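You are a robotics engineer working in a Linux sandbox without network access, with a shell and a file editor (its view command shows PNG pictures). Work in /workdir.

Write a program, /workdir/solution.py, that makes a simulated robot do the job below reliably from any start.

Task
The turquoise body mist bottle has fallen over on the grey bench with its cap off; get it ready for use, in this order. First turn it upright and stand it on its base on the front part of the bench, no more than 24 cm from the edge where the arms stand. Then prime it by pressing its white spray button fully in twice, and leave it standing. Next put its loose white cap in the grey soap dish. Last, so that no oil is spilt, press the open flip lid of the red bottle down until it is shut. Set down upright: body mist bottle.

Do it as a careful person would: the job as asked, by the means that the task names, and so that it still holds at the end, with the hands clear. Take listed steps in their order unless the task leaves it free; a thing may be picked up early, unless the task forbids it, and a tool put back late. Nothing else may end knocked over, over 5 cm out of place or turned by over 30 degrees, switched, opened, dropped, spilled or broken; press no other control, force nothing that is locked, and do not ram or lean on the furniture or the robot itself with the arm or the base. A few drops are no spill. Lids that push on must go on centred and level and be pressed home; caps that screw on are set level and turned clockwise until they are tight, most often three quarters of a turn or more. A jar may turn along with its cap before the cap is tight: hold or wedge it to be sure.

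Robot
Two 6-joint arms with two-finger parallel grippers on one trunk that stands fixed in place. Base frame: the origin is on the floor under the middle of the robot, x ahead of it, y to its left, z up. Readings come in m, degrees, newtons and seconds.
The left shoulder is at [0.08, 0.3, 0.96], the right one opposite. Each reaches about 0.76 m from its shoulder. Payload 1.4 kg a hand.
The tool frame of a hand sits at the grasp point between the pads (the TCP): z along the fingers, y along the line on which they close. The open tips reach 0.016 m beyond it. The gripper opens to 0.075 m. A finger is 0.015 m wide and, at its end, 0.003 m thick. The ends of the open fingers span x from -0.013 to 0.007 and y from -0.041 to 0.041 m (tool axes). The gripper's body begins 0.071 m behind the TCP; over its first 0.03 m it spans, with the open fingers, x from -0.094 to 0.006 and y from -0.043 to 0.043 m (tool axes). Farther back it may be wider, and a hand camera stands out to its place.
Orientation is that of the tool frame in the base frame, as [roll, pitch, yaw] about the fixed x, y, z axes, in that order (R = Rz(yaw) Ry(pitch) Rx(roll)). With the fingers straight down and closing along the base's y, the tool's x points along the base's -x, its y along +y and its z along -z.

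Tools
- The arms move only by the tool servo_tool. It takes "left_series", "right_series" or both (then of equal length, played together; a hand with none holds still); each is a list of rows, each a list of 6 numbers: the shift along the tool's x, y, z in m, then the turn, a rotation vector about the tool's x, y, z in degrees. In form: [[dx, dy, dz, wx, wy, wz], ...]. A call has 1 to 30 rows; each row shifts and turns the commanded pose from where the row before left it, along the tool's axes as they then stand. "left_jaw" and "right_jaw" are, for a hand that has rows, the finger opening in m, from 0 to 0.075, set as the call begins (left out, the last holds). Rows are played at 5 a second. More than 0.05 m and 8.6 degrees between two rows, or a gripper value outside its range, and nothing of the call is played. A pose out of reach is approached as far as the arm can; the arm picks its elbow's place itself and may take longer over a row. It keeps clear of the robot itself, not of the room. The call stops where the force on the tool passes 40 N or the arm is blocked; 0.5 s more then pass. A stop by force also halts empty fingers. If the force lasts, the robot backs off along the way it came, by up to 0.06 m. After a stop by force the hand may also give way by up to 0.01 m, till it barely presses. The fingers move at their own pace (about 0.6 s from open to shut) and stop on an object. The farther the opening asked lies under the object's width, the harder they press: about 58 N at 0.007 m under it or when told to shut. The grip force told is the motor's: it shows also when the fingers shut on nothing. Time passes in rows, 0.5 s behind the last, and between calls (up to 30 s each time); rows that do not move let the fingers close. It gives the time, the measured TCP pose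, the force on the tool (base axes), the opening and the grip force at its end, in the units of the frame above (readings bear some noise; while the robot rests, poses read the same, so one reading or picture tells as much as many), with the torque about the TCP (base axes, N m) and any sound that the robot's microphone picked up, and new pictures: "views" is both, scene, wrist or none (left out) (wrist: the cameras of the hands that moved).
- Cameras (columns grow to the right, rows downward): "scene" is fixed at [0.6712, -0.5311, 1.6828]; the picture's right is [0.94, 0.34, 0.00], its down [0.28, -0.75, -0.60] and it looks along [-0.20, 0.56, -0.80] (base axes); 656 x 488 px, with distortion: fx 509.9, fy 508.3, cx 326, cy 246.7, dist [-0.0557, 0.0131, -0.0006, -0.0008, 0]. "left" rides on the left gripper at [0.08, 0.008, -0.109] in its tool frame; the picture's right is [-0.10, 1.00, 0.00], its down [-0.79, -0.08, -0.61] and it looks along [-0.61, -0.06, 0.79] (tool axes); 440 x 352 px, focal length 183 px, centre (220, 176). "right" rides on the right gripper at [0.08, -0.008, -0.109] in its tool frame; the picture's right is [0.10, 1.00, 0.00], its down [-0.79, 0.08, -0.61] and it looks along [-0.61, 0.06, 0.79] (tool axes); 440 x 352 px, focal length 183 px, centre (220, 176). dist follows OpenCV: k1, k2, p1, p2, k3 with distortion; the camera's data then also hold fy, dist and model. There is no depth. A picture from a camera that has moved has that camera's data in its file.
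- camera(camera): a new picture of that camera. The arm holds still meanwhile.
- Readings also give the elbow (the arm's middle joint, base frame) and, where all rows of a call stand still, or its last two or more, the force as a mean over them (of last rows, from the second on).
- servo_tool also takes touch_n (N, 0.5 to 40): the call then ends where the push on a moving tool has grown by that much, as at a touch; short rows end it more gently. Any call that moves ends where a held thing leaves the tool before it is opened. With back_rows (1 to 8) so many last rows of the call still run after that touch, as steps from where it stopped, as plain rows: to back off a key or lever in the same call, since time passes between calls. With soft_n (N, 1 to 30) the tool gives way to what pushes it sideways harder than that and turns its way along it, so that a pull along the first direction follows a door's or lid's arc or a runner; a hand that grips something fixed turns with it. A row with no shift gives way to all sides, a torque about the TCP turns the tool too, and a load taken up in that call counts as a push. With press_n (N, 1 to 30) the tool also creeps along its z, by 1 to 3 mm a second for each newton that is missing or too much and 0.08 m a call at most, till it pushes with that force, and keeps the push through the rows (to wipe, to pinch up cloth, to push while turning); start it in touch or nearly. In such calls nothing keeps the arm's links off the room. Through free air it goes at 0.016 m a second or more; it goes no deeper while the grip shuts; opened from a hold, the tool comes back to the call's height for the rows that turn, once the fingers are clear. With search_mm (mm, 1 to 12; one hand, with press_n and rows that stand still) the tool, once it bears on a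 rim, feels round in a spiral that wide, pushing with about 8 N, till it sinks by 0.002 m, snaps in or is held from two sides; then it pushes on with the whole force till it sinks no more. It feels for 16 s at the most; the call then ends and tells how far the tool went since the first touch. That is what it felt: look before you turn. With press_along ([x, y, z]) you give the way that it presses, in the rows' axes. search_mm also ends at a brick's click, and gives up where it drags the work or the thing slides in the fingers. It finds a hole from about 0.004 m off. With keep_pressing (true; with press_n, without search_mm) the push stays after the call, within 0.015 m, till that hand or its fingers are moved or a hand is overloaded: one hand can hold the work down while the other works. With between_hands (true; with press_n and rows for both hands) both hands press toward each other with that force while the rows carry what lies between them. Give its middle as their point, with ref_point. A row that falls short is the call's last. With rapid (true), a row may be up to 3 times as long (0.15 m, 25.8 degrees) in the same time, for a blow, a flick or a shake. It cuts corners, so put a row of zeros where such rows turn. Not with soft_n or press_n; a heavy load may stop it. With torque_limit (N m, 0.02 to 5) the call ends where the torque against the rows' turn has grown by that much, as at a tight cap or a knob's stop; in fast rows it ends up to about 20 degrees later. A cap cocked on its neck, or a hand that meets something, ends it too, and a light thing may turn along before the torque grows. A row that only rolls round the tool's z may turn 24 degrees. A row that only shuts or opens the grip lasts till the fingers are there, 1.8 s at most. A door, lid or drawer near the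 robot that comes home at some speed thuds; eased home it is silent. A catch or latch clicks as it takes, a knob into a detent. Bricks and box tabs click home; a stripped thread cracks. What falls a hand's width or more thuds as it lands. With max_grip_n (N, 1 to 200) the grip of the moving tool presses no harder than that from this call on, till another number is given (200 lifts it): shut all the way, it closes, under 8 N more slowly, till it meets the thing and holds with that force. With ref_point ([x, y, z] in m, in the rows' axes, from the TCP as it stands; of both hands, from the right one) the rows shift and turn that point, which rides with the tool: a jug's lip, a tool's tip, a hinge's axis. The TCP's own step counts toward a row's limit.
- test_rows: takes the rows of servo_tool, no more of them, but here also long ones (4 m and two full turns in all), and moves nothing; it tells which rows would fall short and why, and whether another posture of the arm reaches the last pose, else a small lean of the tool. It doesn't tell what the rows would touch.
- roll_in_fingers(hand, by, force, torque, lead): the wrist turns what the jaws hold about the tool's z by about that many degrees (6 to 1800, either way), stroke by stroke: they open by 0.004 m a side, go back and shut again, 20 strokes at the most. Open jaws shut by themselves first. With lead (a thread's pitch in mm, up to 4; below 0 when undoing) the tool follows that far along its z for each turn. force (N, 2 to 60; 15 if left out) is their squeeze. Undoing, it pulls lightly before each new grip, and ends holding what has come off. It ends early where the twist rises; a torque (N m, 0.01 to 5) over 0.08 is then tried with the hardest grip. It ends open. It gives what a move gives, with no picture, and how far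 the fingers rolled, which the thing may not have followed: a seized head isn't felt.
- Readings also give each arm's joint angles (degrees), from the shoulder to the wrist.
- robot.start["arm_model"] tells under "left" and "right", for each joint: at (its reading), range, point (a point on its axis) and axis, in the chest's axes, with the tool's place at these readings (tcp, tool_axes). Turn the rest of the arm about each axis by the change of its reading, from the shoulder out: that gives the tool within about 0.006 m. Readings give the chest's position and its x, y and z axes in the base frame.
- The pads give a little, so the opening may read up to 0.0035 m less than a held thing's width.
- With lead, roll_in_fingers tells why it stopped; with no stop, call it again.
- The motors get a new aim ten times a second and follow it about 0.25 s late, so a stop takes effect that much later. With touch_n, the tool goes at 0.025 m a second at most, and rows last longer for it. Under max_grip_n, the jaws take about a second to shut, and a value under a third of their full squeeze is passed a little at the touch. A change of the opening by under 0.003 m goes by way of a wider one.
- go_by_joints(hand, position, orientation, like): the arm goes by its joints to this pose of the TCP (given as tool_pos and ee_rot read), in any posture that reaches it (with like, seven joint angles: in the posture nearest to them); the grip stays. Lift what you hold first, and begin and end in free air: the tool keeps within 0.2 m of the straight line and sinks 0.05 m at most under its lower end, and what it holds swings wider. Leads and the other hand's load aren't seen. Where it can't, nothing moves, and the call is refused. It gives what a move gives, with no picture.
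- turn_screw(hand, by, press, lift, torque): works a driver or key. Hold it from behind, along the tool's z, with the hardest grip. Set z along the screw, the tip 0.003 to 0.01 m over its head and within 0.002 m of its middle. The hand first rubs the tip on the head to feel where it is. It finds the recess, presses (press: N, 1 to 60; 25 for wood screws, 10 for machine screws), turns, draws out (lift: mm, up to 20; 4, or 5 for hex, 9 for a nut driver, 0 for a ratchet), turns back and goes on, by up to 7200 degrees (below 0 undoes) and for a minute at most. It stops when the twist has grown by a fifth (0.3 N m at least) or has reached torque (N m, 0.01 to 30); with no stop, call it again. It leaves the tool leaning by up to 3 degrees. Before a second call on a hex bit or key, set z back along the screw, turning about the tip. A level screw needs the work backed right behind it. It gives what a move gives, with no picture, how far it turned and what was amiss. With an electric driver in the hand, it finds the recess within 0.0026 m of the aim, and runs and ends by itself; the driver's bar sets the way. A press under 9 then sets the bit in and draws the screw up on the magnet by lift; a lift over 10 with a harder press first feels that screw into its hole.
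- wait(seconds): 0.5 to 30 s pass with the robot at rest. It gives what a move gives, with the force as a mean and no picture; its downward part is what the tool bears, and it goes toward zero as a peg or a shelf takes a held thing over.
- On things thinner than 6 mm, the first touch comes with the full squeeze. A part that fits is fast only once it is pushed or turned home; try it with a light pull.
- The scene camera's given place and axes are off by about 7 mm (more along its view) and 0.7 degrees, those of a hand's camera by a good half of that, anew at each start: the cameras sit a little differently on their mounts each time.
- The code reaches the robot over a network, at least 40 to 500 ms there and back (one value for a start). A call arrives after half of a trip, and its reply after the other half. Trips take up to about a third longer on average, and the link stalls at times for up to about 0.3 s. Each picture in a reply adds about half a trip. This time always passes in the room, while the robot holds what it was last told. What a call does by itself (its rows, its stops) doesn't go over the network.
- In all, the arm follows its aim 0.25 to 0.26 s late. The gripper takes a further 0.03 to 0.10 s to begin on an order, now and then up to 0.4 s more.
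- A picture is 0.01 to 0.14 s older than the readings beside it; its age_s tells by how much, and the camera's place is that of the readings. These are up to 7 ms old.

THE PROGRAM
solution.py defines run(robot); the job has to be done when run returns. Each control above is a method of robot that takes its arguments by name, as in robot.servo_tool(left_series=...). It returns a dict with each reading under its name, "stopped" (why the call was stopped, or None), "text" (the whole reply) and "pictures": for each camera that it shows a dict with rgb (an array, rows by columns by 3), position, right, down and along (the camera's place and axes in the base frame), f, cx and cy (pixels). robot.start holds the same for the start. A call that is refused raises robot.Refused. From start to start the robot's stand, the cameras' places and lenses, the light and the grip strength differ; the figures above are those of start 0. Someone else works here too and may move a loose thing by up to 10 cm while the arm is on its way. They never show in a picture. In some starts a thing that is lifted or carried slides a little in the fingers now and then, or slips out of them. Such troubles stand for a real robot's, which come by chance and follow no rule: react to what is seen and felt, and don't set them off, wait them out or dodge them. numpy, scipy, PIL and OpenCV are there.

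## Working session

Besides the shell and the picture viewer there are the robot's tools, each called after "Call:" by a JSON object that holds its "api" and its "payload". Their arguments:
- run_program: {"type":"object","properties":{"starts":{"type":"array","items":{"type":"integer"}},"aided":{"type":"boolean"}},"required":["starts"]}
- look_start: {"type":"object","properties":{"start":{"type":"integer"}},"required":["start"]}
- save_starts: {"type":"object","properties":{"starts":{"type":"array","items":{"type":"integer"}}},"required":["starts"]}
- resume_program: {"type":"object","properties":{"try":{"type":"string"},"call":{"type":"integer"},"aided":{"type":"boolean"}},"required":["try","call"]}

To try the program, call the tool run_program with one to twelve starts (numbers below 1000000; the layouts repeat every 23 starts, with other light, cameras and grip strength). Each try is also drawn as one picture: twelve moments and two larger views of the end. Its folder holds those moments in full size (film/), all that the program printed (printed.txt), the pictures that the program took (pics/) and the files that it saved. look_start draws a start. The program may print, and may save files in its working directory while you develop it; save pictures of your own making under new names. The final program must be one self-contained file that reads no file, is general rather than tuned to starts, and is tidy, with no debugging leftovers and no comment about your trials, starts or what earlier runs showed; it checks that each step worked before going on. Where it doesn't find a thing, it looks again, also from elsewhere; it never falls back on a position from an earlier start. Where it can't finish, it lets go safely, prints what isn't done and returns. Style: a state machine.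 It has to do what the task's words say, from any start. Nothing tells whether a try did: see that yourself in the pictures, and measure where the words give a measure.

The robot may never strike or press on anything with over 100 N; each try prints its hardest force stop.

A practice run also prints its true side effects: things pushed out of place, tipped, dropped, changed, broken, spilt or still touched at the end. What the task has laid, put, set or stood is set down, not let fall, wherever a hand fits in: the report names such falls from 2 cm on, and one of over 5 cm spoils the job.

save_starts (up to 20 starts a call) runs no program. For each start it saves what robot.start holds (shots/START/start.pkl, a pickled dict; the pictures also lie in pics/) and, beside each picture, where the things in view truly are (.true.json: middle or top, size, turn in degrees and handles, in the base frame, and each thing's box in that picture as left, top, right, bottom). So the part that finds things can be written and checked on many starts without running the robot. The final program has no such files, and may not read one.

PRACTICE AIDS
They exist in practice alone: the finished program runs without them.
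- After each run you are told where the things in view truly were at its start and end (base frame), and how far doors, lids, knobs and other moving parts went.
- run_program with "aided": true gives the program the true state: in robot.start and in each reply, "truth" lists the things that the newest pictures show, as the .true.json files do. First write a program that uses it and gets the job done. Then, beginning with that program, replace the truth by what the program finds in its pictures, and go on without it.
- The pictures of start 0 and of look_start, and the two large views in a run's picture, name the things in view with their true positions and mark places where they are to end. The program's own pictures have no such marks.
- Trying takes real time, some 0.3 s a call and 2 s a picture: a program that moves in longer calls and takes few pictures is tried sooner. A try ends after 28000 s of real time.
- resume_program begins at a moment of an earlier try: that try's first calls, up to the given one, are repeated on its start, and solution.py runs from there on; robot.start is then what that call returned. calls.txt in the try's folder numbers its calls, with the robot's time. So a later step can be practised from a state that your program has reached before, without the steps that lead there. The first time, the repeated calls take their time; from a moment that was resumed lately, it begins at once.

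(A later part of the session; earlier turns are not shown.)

```bash
cd /workdir; cat dev/p5_plan.py
```

```text
# ---------------------------------------------------------------- planning

STANDOFF = 0.09         # from where a hand first looks at what it is to take
HOVER = 0.035           # the height of a carried thing over the place where it is to go
PRESS_STANDOFF = 0.06   # from where it first looks at what it is to press
PRESS_WAIT = 0.016      # how high the fingers wait over it
LID_JAW = 0.005         # an opening that makes the fingers' underside wider
PRESS_FORCE = 16.0      # N on the spray button


# How a hand is to meet a thing: its tool's pose in the thing's frame, its opening, how far back
# it first looks, and for a thing that it takes, the state that brings that thing to its place.
Plan = namedtuple("Plan", "arm tool jaw standoff state")


class Room:
    """What is known to stand on the bench."""

    def __init__(self):
        self.edge, self.level = None, BENCH_Z
        self.offset = np.zeros(3)
        self.things = {}
        self.clutter = np.zeros((0, 4))

    def note_clutter(self, view):
        points = grid(np.arange(self.edge + 0.03, 1.0, 0.025), span(0.6, 0.025), [BENCH_Z + 0.03])
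        pixels = view.project(points)
        found = points[is_clutter(view.colours(pixels)) & view.sees(pixels)]
        self.clutter = np.c_[found - 0.01 * UP, np.full(len(found), 0.03)]

    def shift(self, by):
        """Move all that is known, to where a hand finds it."""
        self.edge, self.level, self.offset = self.edge + by[0], self.level + by[2], self.offset + by
        self.clutter = self.clutter + [*by, 0]
        self.things = {name: seen._replace(pose=seen.pose.shifted(by))
                       for name, seen in self.things.items()}

    def obstacles(self, *but):
        left_out = [thing.name for thing in but]
        return np.concatenate([self.clutter] + [placed(seen.thing.balls, seen.pose)
                              for name, seen in self.things.items() if name not in left_out])

    def over_bench(self, balls):
        before, above = self.edge - balls[:, 0], balls[:, 2] - self.level
        apart = np.where(before < 0, above, np.hypot(before, np.maximum(above, 0)))
        return float(min(np.min(apart - balls[:, 3]), np.min(0.66 - np.abs(balls[:, 1]) - balls[:, 3])))


def gap_between(balls, others):
    if not len(others):
        return 1.0
    apart = np.linalg.norm(balls[:, None, :3] - others[None, :, :3], axis=-1)
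    return float(np.min(apart - balls[:, 3:] - others[:, 3]))


def cost_of(option):
    return option[0]


def backed(pose, by):
    return pose.shifted(-by * pose.R[:, 2])


def route(arm, goal, room, obstacles, gap):
    """A way for an empty hand to a posture: the first that keeps clear, else the clearest."""
    chain = arm.chain

    def clearance(q):
        balls = chain.balls(q, gap)
        return min(room.over_bench(balls), gap_between(balls, obstacles))

    def detours(q):
        pose = chain.pose(q)
        inward = -heading(arm.azimuth_to(pose.p))
        shifts = [0.05 * UP, 0.12 * UP, 0.08 * inward + 0.04 * UP, 0.15 * inward + 0.04 * UP,
                  0.12 * inward + 0.15 * UP, 0.25 * inward + 0.15 * UP]
        near = [chain.angles(pose.shifted(shift)) for shift in shifts]
        return [[]] + [[q] for q in near if chain.margin(q) > 3]

    enough = min(0.04, clearance(arm.q) - 0.002, clearance(goal) - 0.002)
    best, most = None, -1.0
    options = sorted(product(enumerate(detours(arm.q)), enumerate(detours(goal))),
                     key=lambda pair: pair[0][0] + pair[1][0])
    for (_, out), (_, back) in options:
        stops = [arm.q] + out + back + [goal]
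        path = [q for a, b in zip(stops, stops[1:]) for q in chain.bend(a, b)]
        least = min(map(clearance, path))
        if least > most:
            best, most = path, least
        if least >= enough:
            break
    if most < min(0.005, enough):
        raise Setback(f"the {arm.side} arm finds no clear way")
    return best


def strain(chain, postures, gap, room, obstacles):
    """How near these postures come to the joints' limits and to other things; None if too near."""
    margin = min(map(chain.margin, postures))
    if margin < 5:
        return None
    balls = np.concatenate([chain.balls(q, gap) for q in postures])
    clear = gap_between(balls, obstacles)
    if room.over_bench(balls) < 0.0 or clear < 0.004:
        return None
    return max(0.0, 20 - margin) / 10 + max(0.0, 0.035 - clear) / 0.008


def unrest(arm, q):
    """The cost of changing the arm's posture for this one."""
    return 0.5 * norm(q - arm.q)


def jaw_for(thing):
    return min(WIDE_OPEN, 2 * thing.radius + 0.032)


def squeezed(pose, tool):
    """The pose in the tool frame that a thing on the bench takes when the pads close on it."""
    axis, across = pose.R[:, 2], tool.R[:, 1]
    square = unit(np.cross(UP, across) if abs(axis[2]) < 0.5 else axis - across * (across @ axis))
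    turn = turn_between(axis, square * np.sign(square @ axis))
    hold = tool.inverse() @ Pose(tool.p + turn @ (pose.p - tool.p), turn @ pose.R)
    return hold.shifted([0, -hold.p[1], 0])


def ways_to_take(arm, sighting, awkward):
    """Groups of tool poses, with their costs, that leave a thing alike in the hand.

    An awkward way leans over a lying thing's side or closes askew, and so reaches farther.
    """
    thing, pose = sighting.thing, sighting.pose
    if is_upright(sighting):
        point, radial = pose.at([0, 0, 0.075 if thing is MIST else 0.033]), arm.azimuth_to(pose.p)
        for tilt, roll in product(range(20, 81, 10), (0, 180)):
            yield [(abs(tilt - 50) / 20 + abs(swing) / 30 + roll / 120,
                    Pose(point, tool_axes(radial + swing, tilt, roll))) for swing in span(75, 15)]
        return
    heights = (0.075, 0.095, 0.11, 0.045) if thing is MIST else (0.025,)
    slants = grid(span(30, 10), span(24, 12)) if awkward else [(0, 0)]
    for (rank, height), lean, roll in product(enumerate(heights), span(50, 5 + 5 * awkward), (0, 180)):
        group = []
        for twist, skew in slants:
            over = rot(np.radians(twist) * pose.R[:, 2])
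            R = axes(skew) @ over @ tool_axes(azimuth_of(-pose.R[:, 2]), lean, roll)
            rise = 0.001 + 0.0002 * abs(twist) + (0.002 if thing is CAP else 0.0)
            group.append((rank + abs(lean - 35) / 15 + abs(twist) / 10 + abs(skew) / 10,
                          Pose(pose.at([0, 0, height]) + rise * over @ UP, R)))
        yield group


def opening_for(sighting, tool):
    """The opening with which the fingers pass both the thing and the bench, if there is one."""
    thing, pose = sighting.thing, sighting.pose
    floor = pose.p[2] - sighting.stance.lift
    for jaw in np.arange(jaw_for(thing), 2 * thing.radius + 0.01, -0.004):
        balls = placed(finger_balls(jaw), tool)
        if np.min(balls[:, 2] - balls[:, 3]) > floor + 0.002:
            beside = np.linalg.norm(pose.local(balls[:, :3])[:, :2], axis=1) - balls[:, 3]
            return jaw if beside.min() > thing.radius + 0.004 else None
    return None


def grips(arm, sighting, room, awkward):
    """The ways in which this arm can take a thing: their costs, tool poses and openings."""
    chain, obstacles = arm.chain, room.obstacles(sighting.thing)
    own = placed(sighting.thing.balls, sighting.pose)
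    for group in ways_to_take(arm, sighting, awkward):
        options = []
        for cost, tool in group:
            jaw = chain.margin(chain.angles(tool)) > 5 and opening_for(sighting, tool)
            if jaw and gap_between(placed(PALM_BALLS, tool), own) > 0.008:
                postures = [chain.angles(pose) for pose in (tool, backed(tool, 0.04),
                            backed(tool, STANDOFF), tool.shifted(HOVER * UP))]
                effort = strain(chain, postures, jaw, room, obstacles)
                if effort is not None:
                    reach = norm((tool.p - chain.point[0])[:2])
                    options.append((cost + effort + 5 * reach + unrest(arm, postures[2]), tool, jaw))
        if options:
            yield min(options, key=cost_of)


def carry_path(arm, start, goal, thing, hold, room):
    """A way for a held thing between two postures, as low over the bench as keeps it clear."""
    chain, obstacles = arm.chain, room.obstacles(thing)

    def balls(q):
        load = placed(thing.balls, chain.pose(q) @ hold)
        return np.r_[chain.balls(q, 2 * thing.radius), load]

    enough = min([0.02] + [gap_between(balls(q), obstacles) - 0.002 for q in (start, goal)])
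    for height in (HOVER, 0.05, 0.08, 0.14, 0.24):
        stops = [start]
        for q in [start] + chain.bend(start, goal):
            rise = height - np.min(balls(q) @ [0, 0, 1, -1] - room.level)
            stops.append(chain.angles(chain.pose(q).shifted(rise * UP)))
        stops.append(goal)
        path = [q for a, b in zip(stops, stops[1:]) for q in chain.bend(a, b)]
        if all(chain.margin(q) > 3 and gap_between(balls(q), obstacles) >= enough for q in path):
            return path
    return None


def withdrawn(tool):
    """Where a hand goes after it has let a thing go."""
    return backed(tool, 0.06).shifted(0.01 * UP)


def release_jaw(thing, pose):
    return jaw_for(thing) if pose.R[2, 2] > 0.7 else 2 * thing.radius + 0.012


def delivery(arm, start, thing, hold, goals, room):
    """The easiest of the goals (cost, the thing's pose) for a held thing, with the way there."""
    chain, options = arm.chain, []
    obstacles = room.obstacles(thing, DISH) if thing is CAP else room.obstacles(thing)
    for cost, goal in sorted(goals, key=cost_of):
        tool = goal @ hold.inverse()
        if tool.R[2, 2] > 0.6 or len(options) >= 60:
            continue
        down = chain.angles(tool)
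        if chain.margin(down) > 5:
            postures = [chain.angles(tool.shifted(HOVER * UP)), down, chain.angles(withdrawn(tool))]
            effort = strain(chain, postures, release_jaw(thing, goal), room, obstacles)
            if effort is not None:
                options.append((cost + effort + 0.3 * norm(down - start), postures[0], goal))
    for _, over, goal in sorted(options, key=cost_of)[:6]:
        path = carry_path(arm, start, over, thing, hold, room)
        if path:
            return goal, path
    return None


def free_spots(arm, room, depths, step, clear):
    """Bare places on the bench before this arm, these far from the edge, with their cost."""
    obstacles, base = room.obstacles(MIST), arm.chain.point[0]
    for depth, aside in product(depths, span(0.15, step)):
        spot = np.array([room.edge + depth, base[1] + aside, room.level])
        if gap_between(np.array([[*spot, 0.0]]), obstacles) > clear:
            yield 20 * norm((spot - base)[:2]), spot


def standing_goals(arm, room):
    return [(cost, Pose(spot, axes(spin)))
            for cost, spot in free_spots(arm, room, (0.08, 0.10, 0.13), 0.03, 0.09)
            for spin in range(0, 360, 10)]


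def lying_goals(arm, room):
    """Places to lay the bottle that are nearer, or turn its button more toward the arm."""
    def hardness(pose):
        toward = (arm.chain.point[0] - pose.at([0, 0, 0.08])) * [1, 1, 0]
        return 20 * norm(toward) + angle_between(pose.R[:, 2], toward) / 30

    now, goals = hardness(room.things[MIST.name].pose), []
    for (_, spot), azimuth in product(free_spots(arm, room, (0.08, 0.11), 0.075, 0.12), span(170, 17)):
        start = spot + MIST_RADIUS * UP - 0.08 * heading(180 + azimuth)
        cost = hardness(Pose(start, axes(180 + azimuth, 90)))
        if cost < now - 0.7:
            goals += [(cost, Pose(start, axes(180 + azimuth, 90, roll))) for roll in range(0, 360, 10)]
    return goals


def dish_goals(_arm, room):
    """Poses of the cap on the soap, standing or lying as it was found."""
    cap, dish = room.things[CAP.name], room.things[DISH.name]
    rest = dish.pose.at([0, 0, SOAP_TOP])
    turns = [axes(spin) @ cap.pose.R for spin in range(0, 360, 10)]
    if is_upright(cap):
        return [(0.0, Pose(rest, R)) for R in turns]
    return [(2 * abs(R[:, 2] @ dish.pose.R[:, 0]),
             Pose(rest + CAP_RADIUS * UP - R[:, 2] * CAP_HEIGHT / 2, R)) for R in turns]


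def plan_pick(arms, sighting, deliveries, room):
    """The best way to take a thing for the first of the deliveries (goals, state) that can be made."""
    thing, pose = sighting.thing, sighting.pose
    for (goals_for, state), awkward in product(deliveries, (False, True)):
        options = [(*grip, arm) for arm in arms for grip in grips(arm, sighting, room, awkward)]
        goals = {arm: goals_for(arm, room) for arm in arms}
        for _, tool, jaw, arm in sorted(options, key=cost_of)[:30]:
            lifted = arm.chain.angles(tool.shifted(HOVER * UP))
            if delivery(arm, lifted, thing, squeezed(pose, tool), goals[arm], room):
                return Plan(arm, pose.inverse() @ tool, jaw, STANDOFF, state)
    raise Setback(f"no hand can take the {thing.name} to its place")


def plan_press(arms, bottle, room):
    """The way to have the fingertips just over the spray button that presses most stiffly."""
    button, obstacles, options = bottle.pose.at([0, 0, MIST_HEIGHT]), room.obstacles(MIST), []
    for arm, tilt in product(arms, range(35, 71, 3)):
        chain, R = arm.chain, tool_axes(arm.azimuth_to(button), tilt)
        tool = Pose(button - R @ FINGERTIP, R)
        q, over = chain.angles(tool), tool.shifted(PRESS_WAIT * UP)
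        led = q + chain.lead(q, PRESS_FORCE)
        postures = [q, chain.angles(over), chain.angles(backed(over, PRESS_STANDOFF))]
        effort = strain(chain, postures, 0.0, room, obstacles)
        if effort is not None and chain.margin(led) > 2:
            options.append((norm(chain.pose(led).p - tool.p) / 0.01 + 0.3 * effort, arm, over))
    if not options:
        raise Setback("no hand can reach the spray button")
    _, arm, over = min(options, key=cost_of)
    return Plan(arm, bottle.pose.inverse() @ over, 0.0, PRESS_STANDOFF, None)


def lid_corner(opening):
    """The lid's outer front corner, in the red bottle's frame."""
    return HINGE + rot([-np.radians(opening), 0, 0]) @ [0.0, -0.029, LID_THICKNESS]


def plan_lid(arms, bottle, room):
    """The best way to hold nearly level fingers over the lid, if it can be from its hinge's side."""
    pose, options = bottle.pose, []
    obstacles, own = room.obstacles(OIL), placed(OIL.balls, pose)
    for arm, tilt, swing in product(arms, range(60, 87, 5), span(30, 10)):
        R = tool_axes(arm.azimuth_to(pose.p) + swing, tilt)
        over, shut = (Pose(pose.at(point) - R @ UNDERSIDE, R)
                      for point in (lid_corner(60) + PRESS_WAIT * UP, lid_corner(0)))
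        postures = [arm.chain.angles(tool) for tool in (over, shut, backed(over, PRESS_STANDOFF))]
        effort = strain(arm.chain, postures, LID_JAW, room, obstacles)
        if effort is not None and gap_between(placed(PALM_BALLS, shut), own) > 0.01:
            crossing = R[:, 2] @ pose.R[:, 1]
            cost = abs(tilt - 80) / 8 + abs(swing) / 30 + 3 * min(abs(crossing + 0.7), 1.0)
            options.append((cost + effort, arm, over))
    if not options:
        raise Setback("no hand can reach the lid")
    _, arm, over = min(options, key=cost_of)
    return Plan(arm, pose.inverse() @ over, LID_JAW, PRESS_STANDOFF, None)
```

```bash
cd /workdir; cat dev/p6_job.py; cat dev/tail.py; cat dg.sh
```

```text
# ---------------------------------------------------------------- the job

PARK = (0.34, 0.33, 0.93, 0, 5)         # x, y, z, azimuth and tilt of the left hand
LOOKOUTS = [(0.40, 0.22, 1.06, -15, 10), (0.36, 0.05, 1.08, -15, 10), (0.36, 0.44, 1.08, 0, 15)]
FRONT_DEPTH = 0.24
MOST_TRIES = 7
MOST_SETBACKS = 14

# A thing in a hand: how it was seen before, its pose in the tool frame, and the state that
# brings it where it is to go.
Load = namedtuple("Load", "arm sighting hold state")


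class Job:
    """The state machine. Each state is a method that returns the next state."""

    def __init__(self, robot):
        self.robot = robot
        self.arms = [Arm(robot, side) for side in ("left", "right")]
        self.room = Room()
        self.fresh = set()
        self.busy = set()
        self.load = None
        self.tries = Counter()
        self.setbacks = 0
        self.standing = False
        self.presses = 0
        self.cap_in_dish = False
        self.lid_clicked = False
        self.lid_shut = False

    # ------------------------------------------------------------ looking

    def scene_view(self):
        """A new picture from the scene camera, shifted like all else that is known."""
        picture = self.robot.camera(camera="scene")["pictures"]["scene"]
        return View(picture, camera_frame(picture).shifted(self.room.offset * [1, 1, 0]))

    def find(self, view, thing, loose):
        """Search a picture for a thing and note it if it is found."""
        if thing is CAP:
            white = [arm.chain.balls(arm.q, arm.gap)[-11:] for arm in self.arms]
            white += [placed(seen.thing.balls, seen.pose) + [0, 0, 0, 0.005 * (seen.thing is MIST)]
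                      for seen in self.room.things.values() if seen.thing is MIST or seen.thing is OIL]
            view = view.without(np.concatenate(white))
        for sighting in search(view, thing, loose):
            if merit(sighting) >= thing.sure and middle_of(sighting)[0] > self.room.edge - 0.015:
                self.room.things[thing.name] = sighting
                self.fresh.add(thing.name)
                return sighting
        return None

    def survey(self):
        """Note all that the scene camera sees, and return its picture."""
        if self.room.edge is not None:
            self.room.shift(-self.room.offset)
        view = self.scene_view()
        self.fresh.clear()
        self.room.edge = self.room.edge or find_edge(view)
        for arm in self.arms:
            self.room.edge = self.room.edge or find_edge(arm.view())
        if self.room.edge is None:
            raise Setback("the bench's edge is not seen")
        self.room.note_clutter(view)
        for thing in (MIST, OIL, DISH, CAP):
            self.find(view, thing, False)
        return view

    def need(self, thing):
        """A fresh sighting of a thing, from other places if the survey had none."""
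        for station, arm in product(LOOKOUTS, self.arms):
            if thing.name in self.fresh:
                break
            self.travel(arm, self.station(arm, station))
            if not self.find(arm.view(), thing, True):
                self.find(self.scene_view(), thing, False)
            self.park(arm)
        if thing.name not in self.fresh:
            raise Setback(f"the {thing.name} is not seen")
        return self.room.things[thing.name]

    def look_closely(self, view, thing, reach, anywhere=False):
        """Place a thing against the fingers of the hand whose picture this is."""
        before = self.room.things[thing.name]
        sighting = track(view, before, reach)
        if merit(sighting) < thing.sure + 0.05:
            sighting = max([sighting] + search(view, thing, True)[:1], key=merit)
        if merit(sighting) < thing.sure - 0.08:
            self.find(self.scene_view(), thing, False)
            raise Setback(f"the {thing.name} is not where it was seen")
        shift = middle_of(sighting) - middle_of(before)
        turned = angle_between(sighting.pose.R[:, 2], before.pose.R[:, 2])
        moved = norm(shift) > reach + 0.01 or turned > 12
        self.room.shift(shift * [0, 0, sighting.stance.tilt == before.stance.tilt] if moved else shift)
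        self.room.things[thing.name] = sighting
        if moved and not anywhere:
            raise Setback(f"the {thing.name} has been moved")
        return sighting

    # ------------------------------------------------------------ moving

    @staticmethod
    def station(arm, place):
        x, y, z, azimuth, tilt = place
        side = 1 if arm.side == "left" else -1
        return Pose(np.array([x, side * y, z]), tool_axes(side * azimuth, tilt))

    def travel(self, arm, pose, jaw=None):
        """Take an empty hand to a pose by a clear way."""
        self.busy.add(arm)
        others = [other.chain.balls(other.q, other.gap) for other in self.arms if other is not arm]
        obstacles = np.concatenate([self.room.obstacles()] + others)
        path = route(arm, arm.chain.angles(pose), self.room, obstacles, max(arm.gap, jaw or 0.0))
        arm.follow(path, jaw=jaw, max_grip_n=200)

    def park(self, arm):
        self.travel(arm, self.station(arm, PARK))
        self.busy.remove(arm)

    def approach(self, thing, planner):
        """Bring a hand before a thing, planning anew from what that hand sees; return the plan."""
        sighting, looker = self.need(thing), None
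        for _ in range(4):
            pose = levelled(sighting)
            plan = planner(sighting._replace(pose=pose))
            arm, standoff = plan.arm, backed(pose @ plan.tool, plan.standoff)
            miss = arm.pose.inverse() @ standoff
            if arm is looker and norm(miss.p) < 0.05 and np.degrees(norm(rotvec(miss.R))) < 16:
                return plan
            for other in self.busy - {arm}:
                self.park(other)
            self.travel(arm, standoff, plan.jaw)
            sighting, looker = self.look_closely(arm.view(), thing, 0.04, anywhere=True), arm
        raise Setback(f"no hand comes to rest before the {thing.name}")

    def close_in(self, plan, thing):
        """Go along the fingers to the planned pose, with a look on the way; return the sighting."""
        arm, sighting = plan.arm, self.room.things[thing.name]
        for back in (0.45 * plan.standoff, 0.0):
            if not back:
                sighting = self.look_closely(arm.view(), thing, 0.015)
            tool = backed(sighting.pose @ plan.tool, back)
            way_in = backed(tool, max(0.0, (tool.p - arm.pose.p) @ tool.R[:, 2]))
            if norm(way_in.p - arm.pose.p) > 0.005:
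                arm.glide(way_in, jaw=plan.jaw)
            arm.glide(tool, 0.008, jaw=plan.jaw)
        return sighting

    def take(self, thing, deliveries):
        """Grip and lift a thing, and return the state that brings it to its place."""
        plan = self.approach(thing, lambda seen: plan_pick(self.arms, seen, deliveries, self.room))
        arm, sighting = plan.arm, self.close_in(plan, thing)
        arm.settle(sighting.pose @ plan.tool, arm.pose.R[:, 2], 0.003)
        self.load = Load(arm, sighting, squeezed(sighting.pose, arm.pose), plan.state)
        arm.grip(0.0, 200 if thing is MIST else 15)
        self.check_grip()
        lifted = arm.pose.shifted(0.025 * UP)
        arm.glide(lifted, 0.008)
        arm.settle(lifted, UP, 0.012)
        self.check_grip()
        return plan.state

    def holds(self):
        return self.load and abs(self.load.arm.gap + 0.001 - 2 * self.load.sighting.thing.radius) < 0.005

    def check_grip(self):
        if not self.holds():
            raise Setback(f"the {self.load.sighting.thing.name} is not between the fingers")

    def check_hold(self, view):
        """See how the load now sits in the fingers."""
        arm, sighting, hold, _ = self.load
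        seen = track_held(view, sighting._replace(pose=arm.pose @ hold), arm.pose)
        if seen.support > 0.42 and seen.seen > 0.25:
            self.load = self.load._replace(hold=arm.pose.inverse() @ seen.pose)

    def carry(self, goals):
        """Bring the load over the easiest of its goals, and return that goal."""
        arm, sighting, hold, _ = self.load
        plan = delivery(arm, arm.q, sighting.thing, hold, goals, self.room)
        if plan is None:
            raise Setback(f"there is no way to set the {sighting.thing.name} down as it is held")
        arm.follow(plan[1])
        self.check_grip()
        return plan[0]

    def lower_onto(self, goal, start, step):
        """Lower the load from this height over its goal until it bears on something."""
        arm, sighting, hold, _ = self.load
        over = (goal @ hold.inverse()).shifted(start * UP)
        arm.glide(over, 0.006)
        arm.settle(over, -UP, step / 2)
        if not arm.lower(start + 0.04, step):
            raise Setback(f"the {sighting.thing.name} finds nothing to rest on")
        self.check_grip()

    def let_go(self):
        arm, sighting, hold, _ = self.load
        thing, pose = sighting.thing, arm.pose @ hold
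        stance = thing.stances[0 if pose.R[2, 2] > 0.7 else 1]
        self.room.things[thing.name] = sighting._replace(pose=pose, stance=stance)
        arm.grip(max(release_jaw(thing, pose), min(WIDE_OPEN, arm.gap + 0.012)))
        self.load = None
        arm.draw_back(withdrawn(arm.pose).p - arm.pose.p)

    def set_mist_down(self, goals):
        """Set the bottle on one of the goals; it is let go only if it rests there truly."""
        arm = self.load.arm
        goal = self.carry(goals)
        self.check_hold(arm.view())
        self.lower_onto(goal, 0.022, 0.005)
        self.check_hold(arm.view())
        if angle_between((arm.pose @ self.load.hold).R[:, 2], goal.R[:, 2]) > 8:
            raise Setback("the body mist bottle has swung in the fingers")
        self.let_go()
        return self.review

    # ------------------------------------------------------------ states

    def begin(self):
        """Draw both hands back from the bench, out of the scene camera's way."""
        for arm in self.arms:
            arm.glide(self.station(arm, PARK), 0.02)
        return self.review

    def review(self):
        """Look over the bench and choose the first step that is not done."""
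        for arm in list(self.busy):
            self.park(arm)
        if self.setbacks > MOST_SETBACKS:
            return None
        view = self.survey()
        bottle = self.need(MIST)
        depth = bottle.pose.p[0] - self.room.edge
        self.standing = is_upright(bottle) and depth < FRONT_DEPTH - 2 * MIST_RADIUS
        if self.presses >= 2:
            self.cap_in_dish = self.tries["pick_cap"] > 0
        if self.lid_clicked:
            self.lid_shut = True
        steps = [step for step, done, _ in self.steps() if not done]
        if not steps:
            return None
        self.tries[steps[0].__name__] += 1
        return steps[0] if self.tries[steps[0].__name__] <= MOST_TRIES else None

    def pick_mist(self):
        return self.take(MIST, [(standing_goals, self.stand_mist), (lying_goals, self.turn_mist)])

    def turn_mist(self):
        return self.set_mist_down(lying_goals(self.load.arm, self.room))

    def stand_mist(self):
        return self.set_mist_down(standing_goals(self.load.arm, self.room))

    def prime(self):
        plan = self.approach(MIST, lambda bottle: plan_press(self.arms, bottle, self.room))
        self.close_in(plan, MIST)
        arm = plan.arm
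        while self.presses < 2:
            bottle = self.look_closely(arm.view(), MIST, 0.012)
            R = arm.chain.pose(arm.goal).R
            touch = Pose(bottle.pose.at([0, 0, MIST_HEIGHT]) - R @ FINGERTIP, R)
            arm.glide(touch.shifted(0.007 * UP), 0.003)
            arm.settle(touch.shifted(0.007 * UP), -UP)
            arm.glide(touch, 0.002, free=False)
            self.press_button(arm)
            self.presses += 1
            arm.draw_back(PRESS_WAIT * UP)
        return self.review

    @staticmethod
    def press_button(arm):
        """Press the button under the fingertips until it has clicked and goes no deeper."""
        rest, clicks, heights = arm.aim, arm.clicks, [arm.pose.at(FINGERTIP)[2]]
        forces = [0.0, 6.0, 11.0, 14.0, PRESS_FORCE, PRESS_FORCE + 2]
        try:
            for before, force in zip(forces, forces[1:]):
                arm.push(rest, np.linspace(before, force, 4)[1:])
                heights.append(arm.pose.at(FINGERTIP)[2])
                if heights[0] - heights[-1] > 0.022:
                    raise Setback("the fingers missed the spray button")
                if arm.clicks > clicks and force >= PRESS_FORCE and heights[-2] - heights[-1] < 0.0012:
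                    break
        finally:
            arm.play([rest])
        if arm.clicks == clicks:
            raise Setback("the spray button did not click")

    def pick_cap(self):
        self.need(DISH)
        return self.take(CAP, [(dish_goals, self.place_cap)])

    def place_cap(self):
        arm = self.load.arm
        goal = self.carry(dish_goals(arm, self.room))
        aimed = self.room.things[DISH.name].pose.at([0, 0, SOAP_TOP])
        view = arm.view()
        dish = self.look_closely(view, DISH, 0.035)
        self.check_hold(view)
        self.lower_onto(goal.shifted(soap_top(view, dish) - aimed), 0.008, 0.0025)
        self.let_go()
        return self.review

    def shut_lid(self):
        """Lay the fingers on the lid's top corner and follow its arc.

        A push from the side would tip the light bottle sooner than it folds the lid.
        """
        plan = self.approach(OIL, lambda bottle: plan_lid(self.arms, bottle, self.room))
        self.close_in(plan, OIL)
        arm, view = plan.arm, plan.arm.view()
        opening, bottle = lid_opening(view, self.look_closely(view, OIL, 0.012))
        if opening > 70:
            raise Setback("the lid is open too far to be pressed down")
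        hinge, R, clicks = hinge_seen(view, bottle), arm.chain.pose(arm.goal).R, arm.clicks
        arc = [Pose(bottle.at(lid_corner(angle)) - R @ UNDERSIDE - 0.002 * UP, R)
               for angle in np.linspace(opening, 0, 13)]
        arm.glide(arc[0].shifted(0.009 * UP), 0.003)
        arm.settle(arc[0].shifted(0.009 * UP), -UP)
        arm.glide(arc[0], 0.002, free=False)
        arm.trace(arc[1:6])
        if norm(hinge_seen(arm.view(), bottle) - hinge) > 0.008:
            arm.trace(arc[4::-1] + [arc[0].shifted(PRESS_WAIT * UP)])
            raise Setback("the red bottle leans instead of its lid")
        arm.trace(arc[6:])
        self.press_lid(arm, clicks, arc[-1].p[2])
        arm.draw_back(0.03 * UP)
        arm.draw_back(-0.04 * R[:, 2])
        self.lid_clicked |= arm.clicks > clicks
        arm.view()
        return self.review

    @staticmethod
    def press_lid(arm, clicks, height):
        """Press harder on the lid until it has clicked, unless the fingers slip off it."""
        rest, force = arm.aim, 0.0
        while force < 6.0 and arm.pose.p[2] > height - 0.008:
            arm.push(rest, force + np.array([0.25, 0.5, 0.75]))
            force += 0.75
            if arm.clicks > clicks:
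                break
        arm.push(rest, np.linspace(force, 0.0, 5)[1:])

    def recover(self):
        """Try again with a load that is still held, or put it back; else draw the hands back."""
        if self.load and self.load.arm.gap > 0.005:
            self.tries["delivery"] += 1
            if not self.holds() or self.tries["delivery"] % 3 == 0 or self.setbacks > MOST_SETBACKS:
                return self.put_back
            self.load.arm.draw_back(0.02 * UP)
            return self.load.state
        self.load = None
        for arm in self.busy:
            arm.draw_back(0.025 * UP - 0.04 * arm.pose.R[:, 2])
        return self.review

    def put_back(self):
        """Set the load down where it was taken, or else where it is."""
        arm, sighting, hold, _ = self.load
        plan = delivery(arm, arm.q, sighting.thing, hold, [(0.0, sighting.pose)], self.room)
        if plan and self.holds():
            arm.follow(plan[1])
        arm.lower(0.3, 0.005)
        self.let_go()
        return self.review

    def after_setback(self):
        self.setbacks += 1
        return self.recover if self.setbacks <= MOST_SETBACKS + 4 else None

    def steps(self):
        """The job's steps in their order: the state that begins each, whether it is done, its name."""
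        return [(self.pick_mist, self.standing, "standing the body mist bottle at the front"),
                (self.prime, self.presses >= 2, "priming it"),
                (self.pick_cap, self.cap_in_dish, "putting its cap in the soap dish"),
                (self.shut_lid, self.lid_shut, "shutting the red bottle's lid")]


def run(robot):
    job = Job(robot)
    state = job.begin
    while state:
        try:
            state = state()
        except (Setback, robot.Refused) as trouble:
            print(f"{state.__name__}: {trouble}")
            state = job.after_setback()
    undone = [name for _, done, name in job.steps() if not done]
    print("Not done: " + "; ".join(undone) + "." if undone else "The job is done.")


# ---- dev only
import pickle as _pk, time as _tm
np.set_printoptions(precision=4, suppress=True, linewidth=200)
_F = open('dbg.txt', 'w'); _print = print
def _p(*a): _print(*a, file=_F, flush=True)
def print(*a): _print(*a); _p('!!', *a)
_LOG = []; _T = {}; _VIEWS = []
_N = {MIST.name: 'body mist bottle', CAP.name: 'spray cap', DISH.name: 'soap dish', OIL.name: 'hair oil bottle'}
def _truth(r):
    for t in r.get('truth') or []: _T[t['name']] = t
def _brief():
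    o = ''
    for k, n in (('M', 'body mist bottle'), ('C', 'spray cap'), ('R', 'hair oil bottle'), ('D', 'soap dish')):
        if n in _T: o += ' %s%s t%s' % (k, [round(1000 * x) for x in _T[n]['centre']], _T[n].get('tilt'))
    for k, n in (('b', 'body mist spray button'), ('l', 'hair oil flip lid')):
        if n in _T: o += ' %s=%s' % (k, _T[n].get('now'))
    return o.replace(', ', ',')
class _Proxy:
    def __init__(s, r): s.r = r; s.start = r.start; s.Refused = r.Refused; s.n = 0; _truth(r.start)
    def __getattr__(s, name):
        def call(**k):
            import sys
            f = sys._getframe(1); chain = []
            while f and f.f_code.co_name != '_run': chain.append(f.f_code.co_name); f = f.f_back
            r = getattr(s.r, name)(**k); s.n += 1; _truth(r)
            where = '/'.join([c for c in chain[::-1] if c not in ('play', 'follow', 'w', 'run')])
            _LOG.append((s.n, where, name, k, {a: b for a, b in r.items() if a != 'pictures'}, dict(_T)))
            if name == 'servo_tool':
                side = 'left' if 'left_series' in k else 'right'
                _p('%3d t%.0f %s %s n%d %s g%.1f %s %s|%s' % (s.n, r['t'], where, side[0], len(k[side + '_series']), np.round(np.array(r[side + '_tool_pos']) * 1000, 1), 1000 * r[side + '_finger_gap'], r.get('heard') or '', r['stopped'] or '', _brief()))
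            else: _P[0] = (s.n, r['pictures']); _PICS[s.n] = r['pictures']
            return r
        return call
_P = [None]; _PICS = {}
def _say(tag, s):
    t = _T.get(_N[s.thing.name]); e = ''
    if t:
        c = s.pose.at([0, 0, {MIST.name: .081, CAP.name: .0245, DISH.name: .012, OIL.name: .0815}[s.thing.name]]); e = np.round((c - t['centre']) * 1000, 1)
    _p('    %s %s st%d sup%.2f seen%.2f p%s tilt%.1f az%.0f err%s' % (tag, s.thing.name, [x is s.stance for x in s.thing.stances].index(True), s.support, s.seen, np.round(s.pose.p * 1000), angle_between(s.pose.R[:, 2], UP), azimuth_of(s.pose.R[:, 2 if s.stance.tilt else 0]), e))
def _rec(tag, view, s, before=None):
    _VIEWS.append(dict(tag=tag, n=_P[0][0], pic=list(_P[0][1].values())[0], frame=tuple(view.frame), free=view.free, thing=s.thing.name, stance=[x is s.stance for x in s.thing.stances].index(True), pose=tuple(s.pose), sup=s.support, before=before and tuple(before.pose), truth=dict(_T)))
_track, _held, _search, _follow = track, track_held, search, Arm.follow
def track(view, s, reach):
    o = _track(view, s, reach); _say('track', o); _rec('track', view, o, s); return o
def track_held(view, s, tool):
    o = _held(view, s, tool); _say('held', o); _rec('held', view, o, s)
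    _p('      slid', np.round((tool.local(o.pose.p) - tool.local(s.pose.p)) * 1000, 1), 'swung %.1f' % angle_between(o.pose.R[:, 2], s.pose.R[:, 2])); return o
def search(view, thing, loose=False):
    o = _search(view, thing, loose)
    if o: _say('search', o[0]); _rec('search', view, o[0])
    return o
def w(self, path, free=True, **k):
    _follow(self, path, free, **k)
    _p('      miss', np.round((self.pose.p - self.chain.pose(path[-1]).p) * 1000, 1), 'dq', np.round(np.degrees(self.q - path[-1]), 2), 'bias', np.round(np.degrees(self.bias), 2))
Arm.follow = w
_lo, _hs = lid_opening, hinge_seen
def lid_opening(view, b):
    o = _lo(view, b); _p('    opening', o[0], 'corner', np.round(o[1].at(lid_corner(o[0])) * 1000, 1)); return o
def hinge_seen(view, p):
    o = _hs(view, p); _p('    hinge', np.round(o * 1000, 1)); _rec('hinge', view, Sighting(OIL, OIL.stances[0], p.shifted(o - p.at(HINGE)), 0, 0)); return o
_ONLY = ONLY_STEPS
if _ONLY:
    _steps = Job.steps
    Job.steps = lambda s: [x for i, x in enumerate(_steps(s)) if i in _ONLY]
_run0 = run
def _run(robot):
    try: _run0(_Proxy(robot))
    finally: _pk.dump((_LOG, _VIEWS, robot.start, _PICS), open('log.pkl', 'wb')); _p('cpu', _tm.process_time())
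run = _run
#!/bin/bash
# dg.sh run [keep letters]  compact debug
K=${2:-MCRD}
python3 - "$1" "$K" <<'P'
import sys,re
K=sys.argv[2]; out=[]
for l in open(sys.argv[1]+'/dbg.txt'):
    l=l.rstrip()
    for k in 'MCRD':
        if k not in K: l=re.sub(r' %s\[[-0-9,]*\] t\S+'%k,'',l)
    if 'M' not in K: l=re.sub(r' b=\S+','',l)
    if 'R' not in K: l=re.sub(r' l=\S+','',l)
    if l.startswith('      miss'):
        out[-1]+=' '+(l if 'q' in K else l.split(' dq')[0]).strip(); continue
    out.append(l)
print('\n'.join(re.sub(r' +',' ',x).replace('[ ','[') for x in out))
P
```

```bash
cd /workdir; ls runs; ./dg.sh runs/012_start0 q | awk '/^12[0-9] /{f=1} f' | head -70
```

```text
003_start0
004_start0
005_start0
006_start0
007_start1
008_start0
008_start1
008_start2
009_start0
010_start0
010_start1
010_start2
011_start2
012_start0
012_start1
013_start0
013_start1
120 t278 review/park/travel l n30 [451.6 278.1 936.4] g0.0 |
121 t281 review/park/travel l n10 [340.3 330.8 931.3] g0.0 | miss [0.3 0.8 1.3] dq [-0.06 -0.54 0.27 -0.34 0.13 -0.15] bias [0.08 0.05 0.04 -0.03 -0.11 0.24]
 search body mist bottle st0 sup0.75 seen1.00 p[563. 269. 849.] tilt0.3 az-0 err[3.9 -4.4 -1.4]
 search red bottle st1 sup0.29 seen1.00 p[686. -191. 850.] tilt0.6 az124 err[-3.6 -25.8 48.4]
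 search soap dish st0 sup0.49 seen1.00 p[673. -255. 849.] tilt0.1 az3 err[3.5 -4.5 -0.9]
 search cap st1 sup0.77 seen1.00 p[707. -300. 867.] tilt90.1 az88 err[3.8 1.5 -18.3]
123 t285 shut_lid/need/travel l n16 [399.3 225. 1052.8] g0.0 | miss [-0.7 5. -7.2] dq [-0.74 -0.96 3.14 -1.87 0.15 0.26] bias [0.82 1.02 -3.09 1.85 -0.11 -0.02]
 search red bottle st0 sup0.10 seen0.46 p[613. -62. 851.] tilt0.4 az101 err[-76. 102.3 49.6]
 search red bottle st1 sup0.29 seen1.00 p[687. -191. 850.] tilt0.7 az123 err[-3.1 -26. 48.4]
126 t290 shut_lid/need/park/travel l n16 [347.5 329.6 933.4] g0.0 | miss [7.5 -0.4 3.4] dq [0. 0.84 -1.82 0.33 -0.51 -0.49] bias [0.82 0.17 -1.27 1.52 -0.11 0.47]
127 t293 shut_lid/need/travel r n16 [399.8 -227.5 1051.8] g0.0 | miss [-0.2 -7.5 -8.2] dq [-1. -0.98 3.4 -2.03 0.41 -0. ] bias [0.86 1.16 -3.54 2.14 0.24 0.08]
 search red bottle st1 sup0.31 seen1.00 p[685. -189. 850.] tilt0.9 az130 err[-5. -24.6 48.4]
130 t298 shut_lid/need/park/travel r n15 [347.3 -331. 932.4] g0.0 | miss [7.3 -1. 2.4] dq [0.06 0.99 -1.75 0.24 0.12 -0.33] bias [0.8 0.17 -1.79 1.9 0.12 0.42]
131 t301 shut_lid/need/travel l n26 [406.9 170.9 1031.1] g0.0 |
!! shut_lid: the left arm was held back
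132 t307 review/park/travel l n26 [361.5 442.6 888.6] g0.0 |
!! review: the left arm was held back
133 t311 recover/draw_back l n17 [368.6 555.4 911.4] g0.0 |
!! recover: the left arm was held back
134 t313 recover/draw_back l n16 [371.7 646.2 897.2] g0.0 |
!! recover: the left arm was held back
135 t313 review/park/travel l n26 [372.6 650.5 893.2] g0.0 |
!! review: the left arm was held back
136 t314 review/park/travel l n30 [373. 651. 892.9] g0.0 |
137 t317 review/park/travel l n10 [330. 554.8 873.9] g0.0 |
!! review: the left arm was held back
138 t319 recover/draw_back l n22 [329.2 647.1 869. ] g0.0 stopped in row 6 (left hand): the force on the tool passed its limit at 40 N (the readings are from after the stop); the commanded pose is now the measured one|
!! recover: the left arm was stopped: stopped in row 6 (left hand): the force on the tool passed its limit at 40 N (the readings are from after the stop); the commanded pose is now the measured one
139 t322 recover/draw_back l n13 [332.7 640.8 937. ] g0.0 | miss [3.3 -5.5 3. ] dq [0.69 0.21 -1.04 1.29 -0.19 0.39] bias [0.49 -0.04 -0.23 0.22 -0.11 0.47]
140 t327 review/park/travel l n20 [341.2 327.3 929. ] g0.0 | miss [1.2 -2.7 -1. ] dq [0.21 -0.18 0.39 -0.67 -0.51 0.41] bias [0.28 0.13 -0.62 0.89 0.4 0.07]
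 search body mist bottle st0 sup0.74 seen1.00 p[563. 269. 849.] tilt0.4 az-0 err[4. -4.5 -1.3]
 search red bottle st1 sup0.30 seen1.00 p[685. -189. 850.] tilt0.9 az131 err[-4.9 -24.4 48.3]
 search soap dish st0 sup0.48 seen1.00 p[674. -254. 849.] tilt0.1 az5 err[3.8 -4.4 -0.7]
 search cap st1 sup0.78 seen1.00 p[706. -300. 867.] tilt90.1 az86 err[3.9 1.4 -18.2]
142 t332 shut_lid/need/travel l n16 [398.1 224.5 1053.7] g0.0 | miss [-1.9 4.5 -6.3] dq [-0.27 -1.3 3.39 -1.91 0.83 0.13] bias [0.55 1.44 -4.01 2.81 -0.43 -0.06]
 search red bottle st0 sup0.10 seen0.46 p[611. -64. 850.] tilt0.4 az20 err[-78.1 100.6 48.3]
 search red bottle st1 sup0.30 seen1.00 p[686. -190. 850.] tilt0.7 az126 err[-4.1 -25.4 48.5]
145 t337 shut_lid/need/park/travel l n15 [348.2 328.9 932.5] g0.0 | miss [8.2 -1.1 2.5] dq [-0. 1.31 -2.14 0.5 -0.78 -0.5 ] bias [0.55 0.12 -1.87 2.3 0.35 0.44]
146 t340 shut_lid/need/travel r n16 [395.3 -223.6 1051. ] g0.0 | miss [-4.7 -3.6 -9. ] dq [-0.35 -1.44 4.24 -1.91 0.16 0.24] bias [1.15 1.6 -6.03 3.81 0.12 0.18]
 search red bottle st1 sup0.31 seen1.00 p[686. -188. 850.] tilt1.0 az132 err[-4.6 -23.7 48.3]
149 t344 shut_lid/need/park/travel r n15 [351.3 -331.4 934.2] g0.0 | miss [11.3 -1.4 4.2] dq [0.04 1.6 -2.9 0.58 0.11 -0.25] bias [1.11 0. -3.14 3.23 0.01 0.43]
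150 t348 shut_lid/need/travel l n26 [406.4 171.4 1032.3] g0.0 |
!! shut_lid: the left arm was held back
151 t354 review/park/travel l n26 [362.3 442.5 890.6] g0.0 |
!! review: the left arm was held back
152 t358 recover/draw_back l n17 [369.5 553.3 915.6] g0.0 |
!! recover: the left arm was held back
153 t359 recover/draw_back l n15 [372.8 641.3 900.6] g0.0 |
!! recover: the left arm was held back
154 t361 review/park/travel l n26 [373.2 647. 896.8] g0.0 |
!! review: the left arm was held back
155 t361 review/park/travel l n30 [374.5 648.6 896.5] g0.0 |
156 t364 review/park/travel l n8 [341.4 582.4 880.3] g0.0 |
!! review: the left arm was held back
157 t365 recover/draw_back l n23 [341.6 639.4 892.6] g0.0 stopped in row 6 (left hand): the arm was blocked (forearm on something outside); the commanded pose is now the measured one|
!! recover: the left arm was stopped: stopped in row 6 (left hand): the arm was blocked (forearm on something outside); the commanded pose is now the measured one
158 t370 review/park/travel l n21 [342.2 330.5 932. ] g0.0 | miss [2.2 0.5 2. ] dq [0.51 0.04 -0.52 0.09 1.12 0.61] bias [0.04 0.09 -1.35 2.22 -0.77 -0.17]
!! Not done: shutting the red bottle's lid.
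cpu 26.040415875
```

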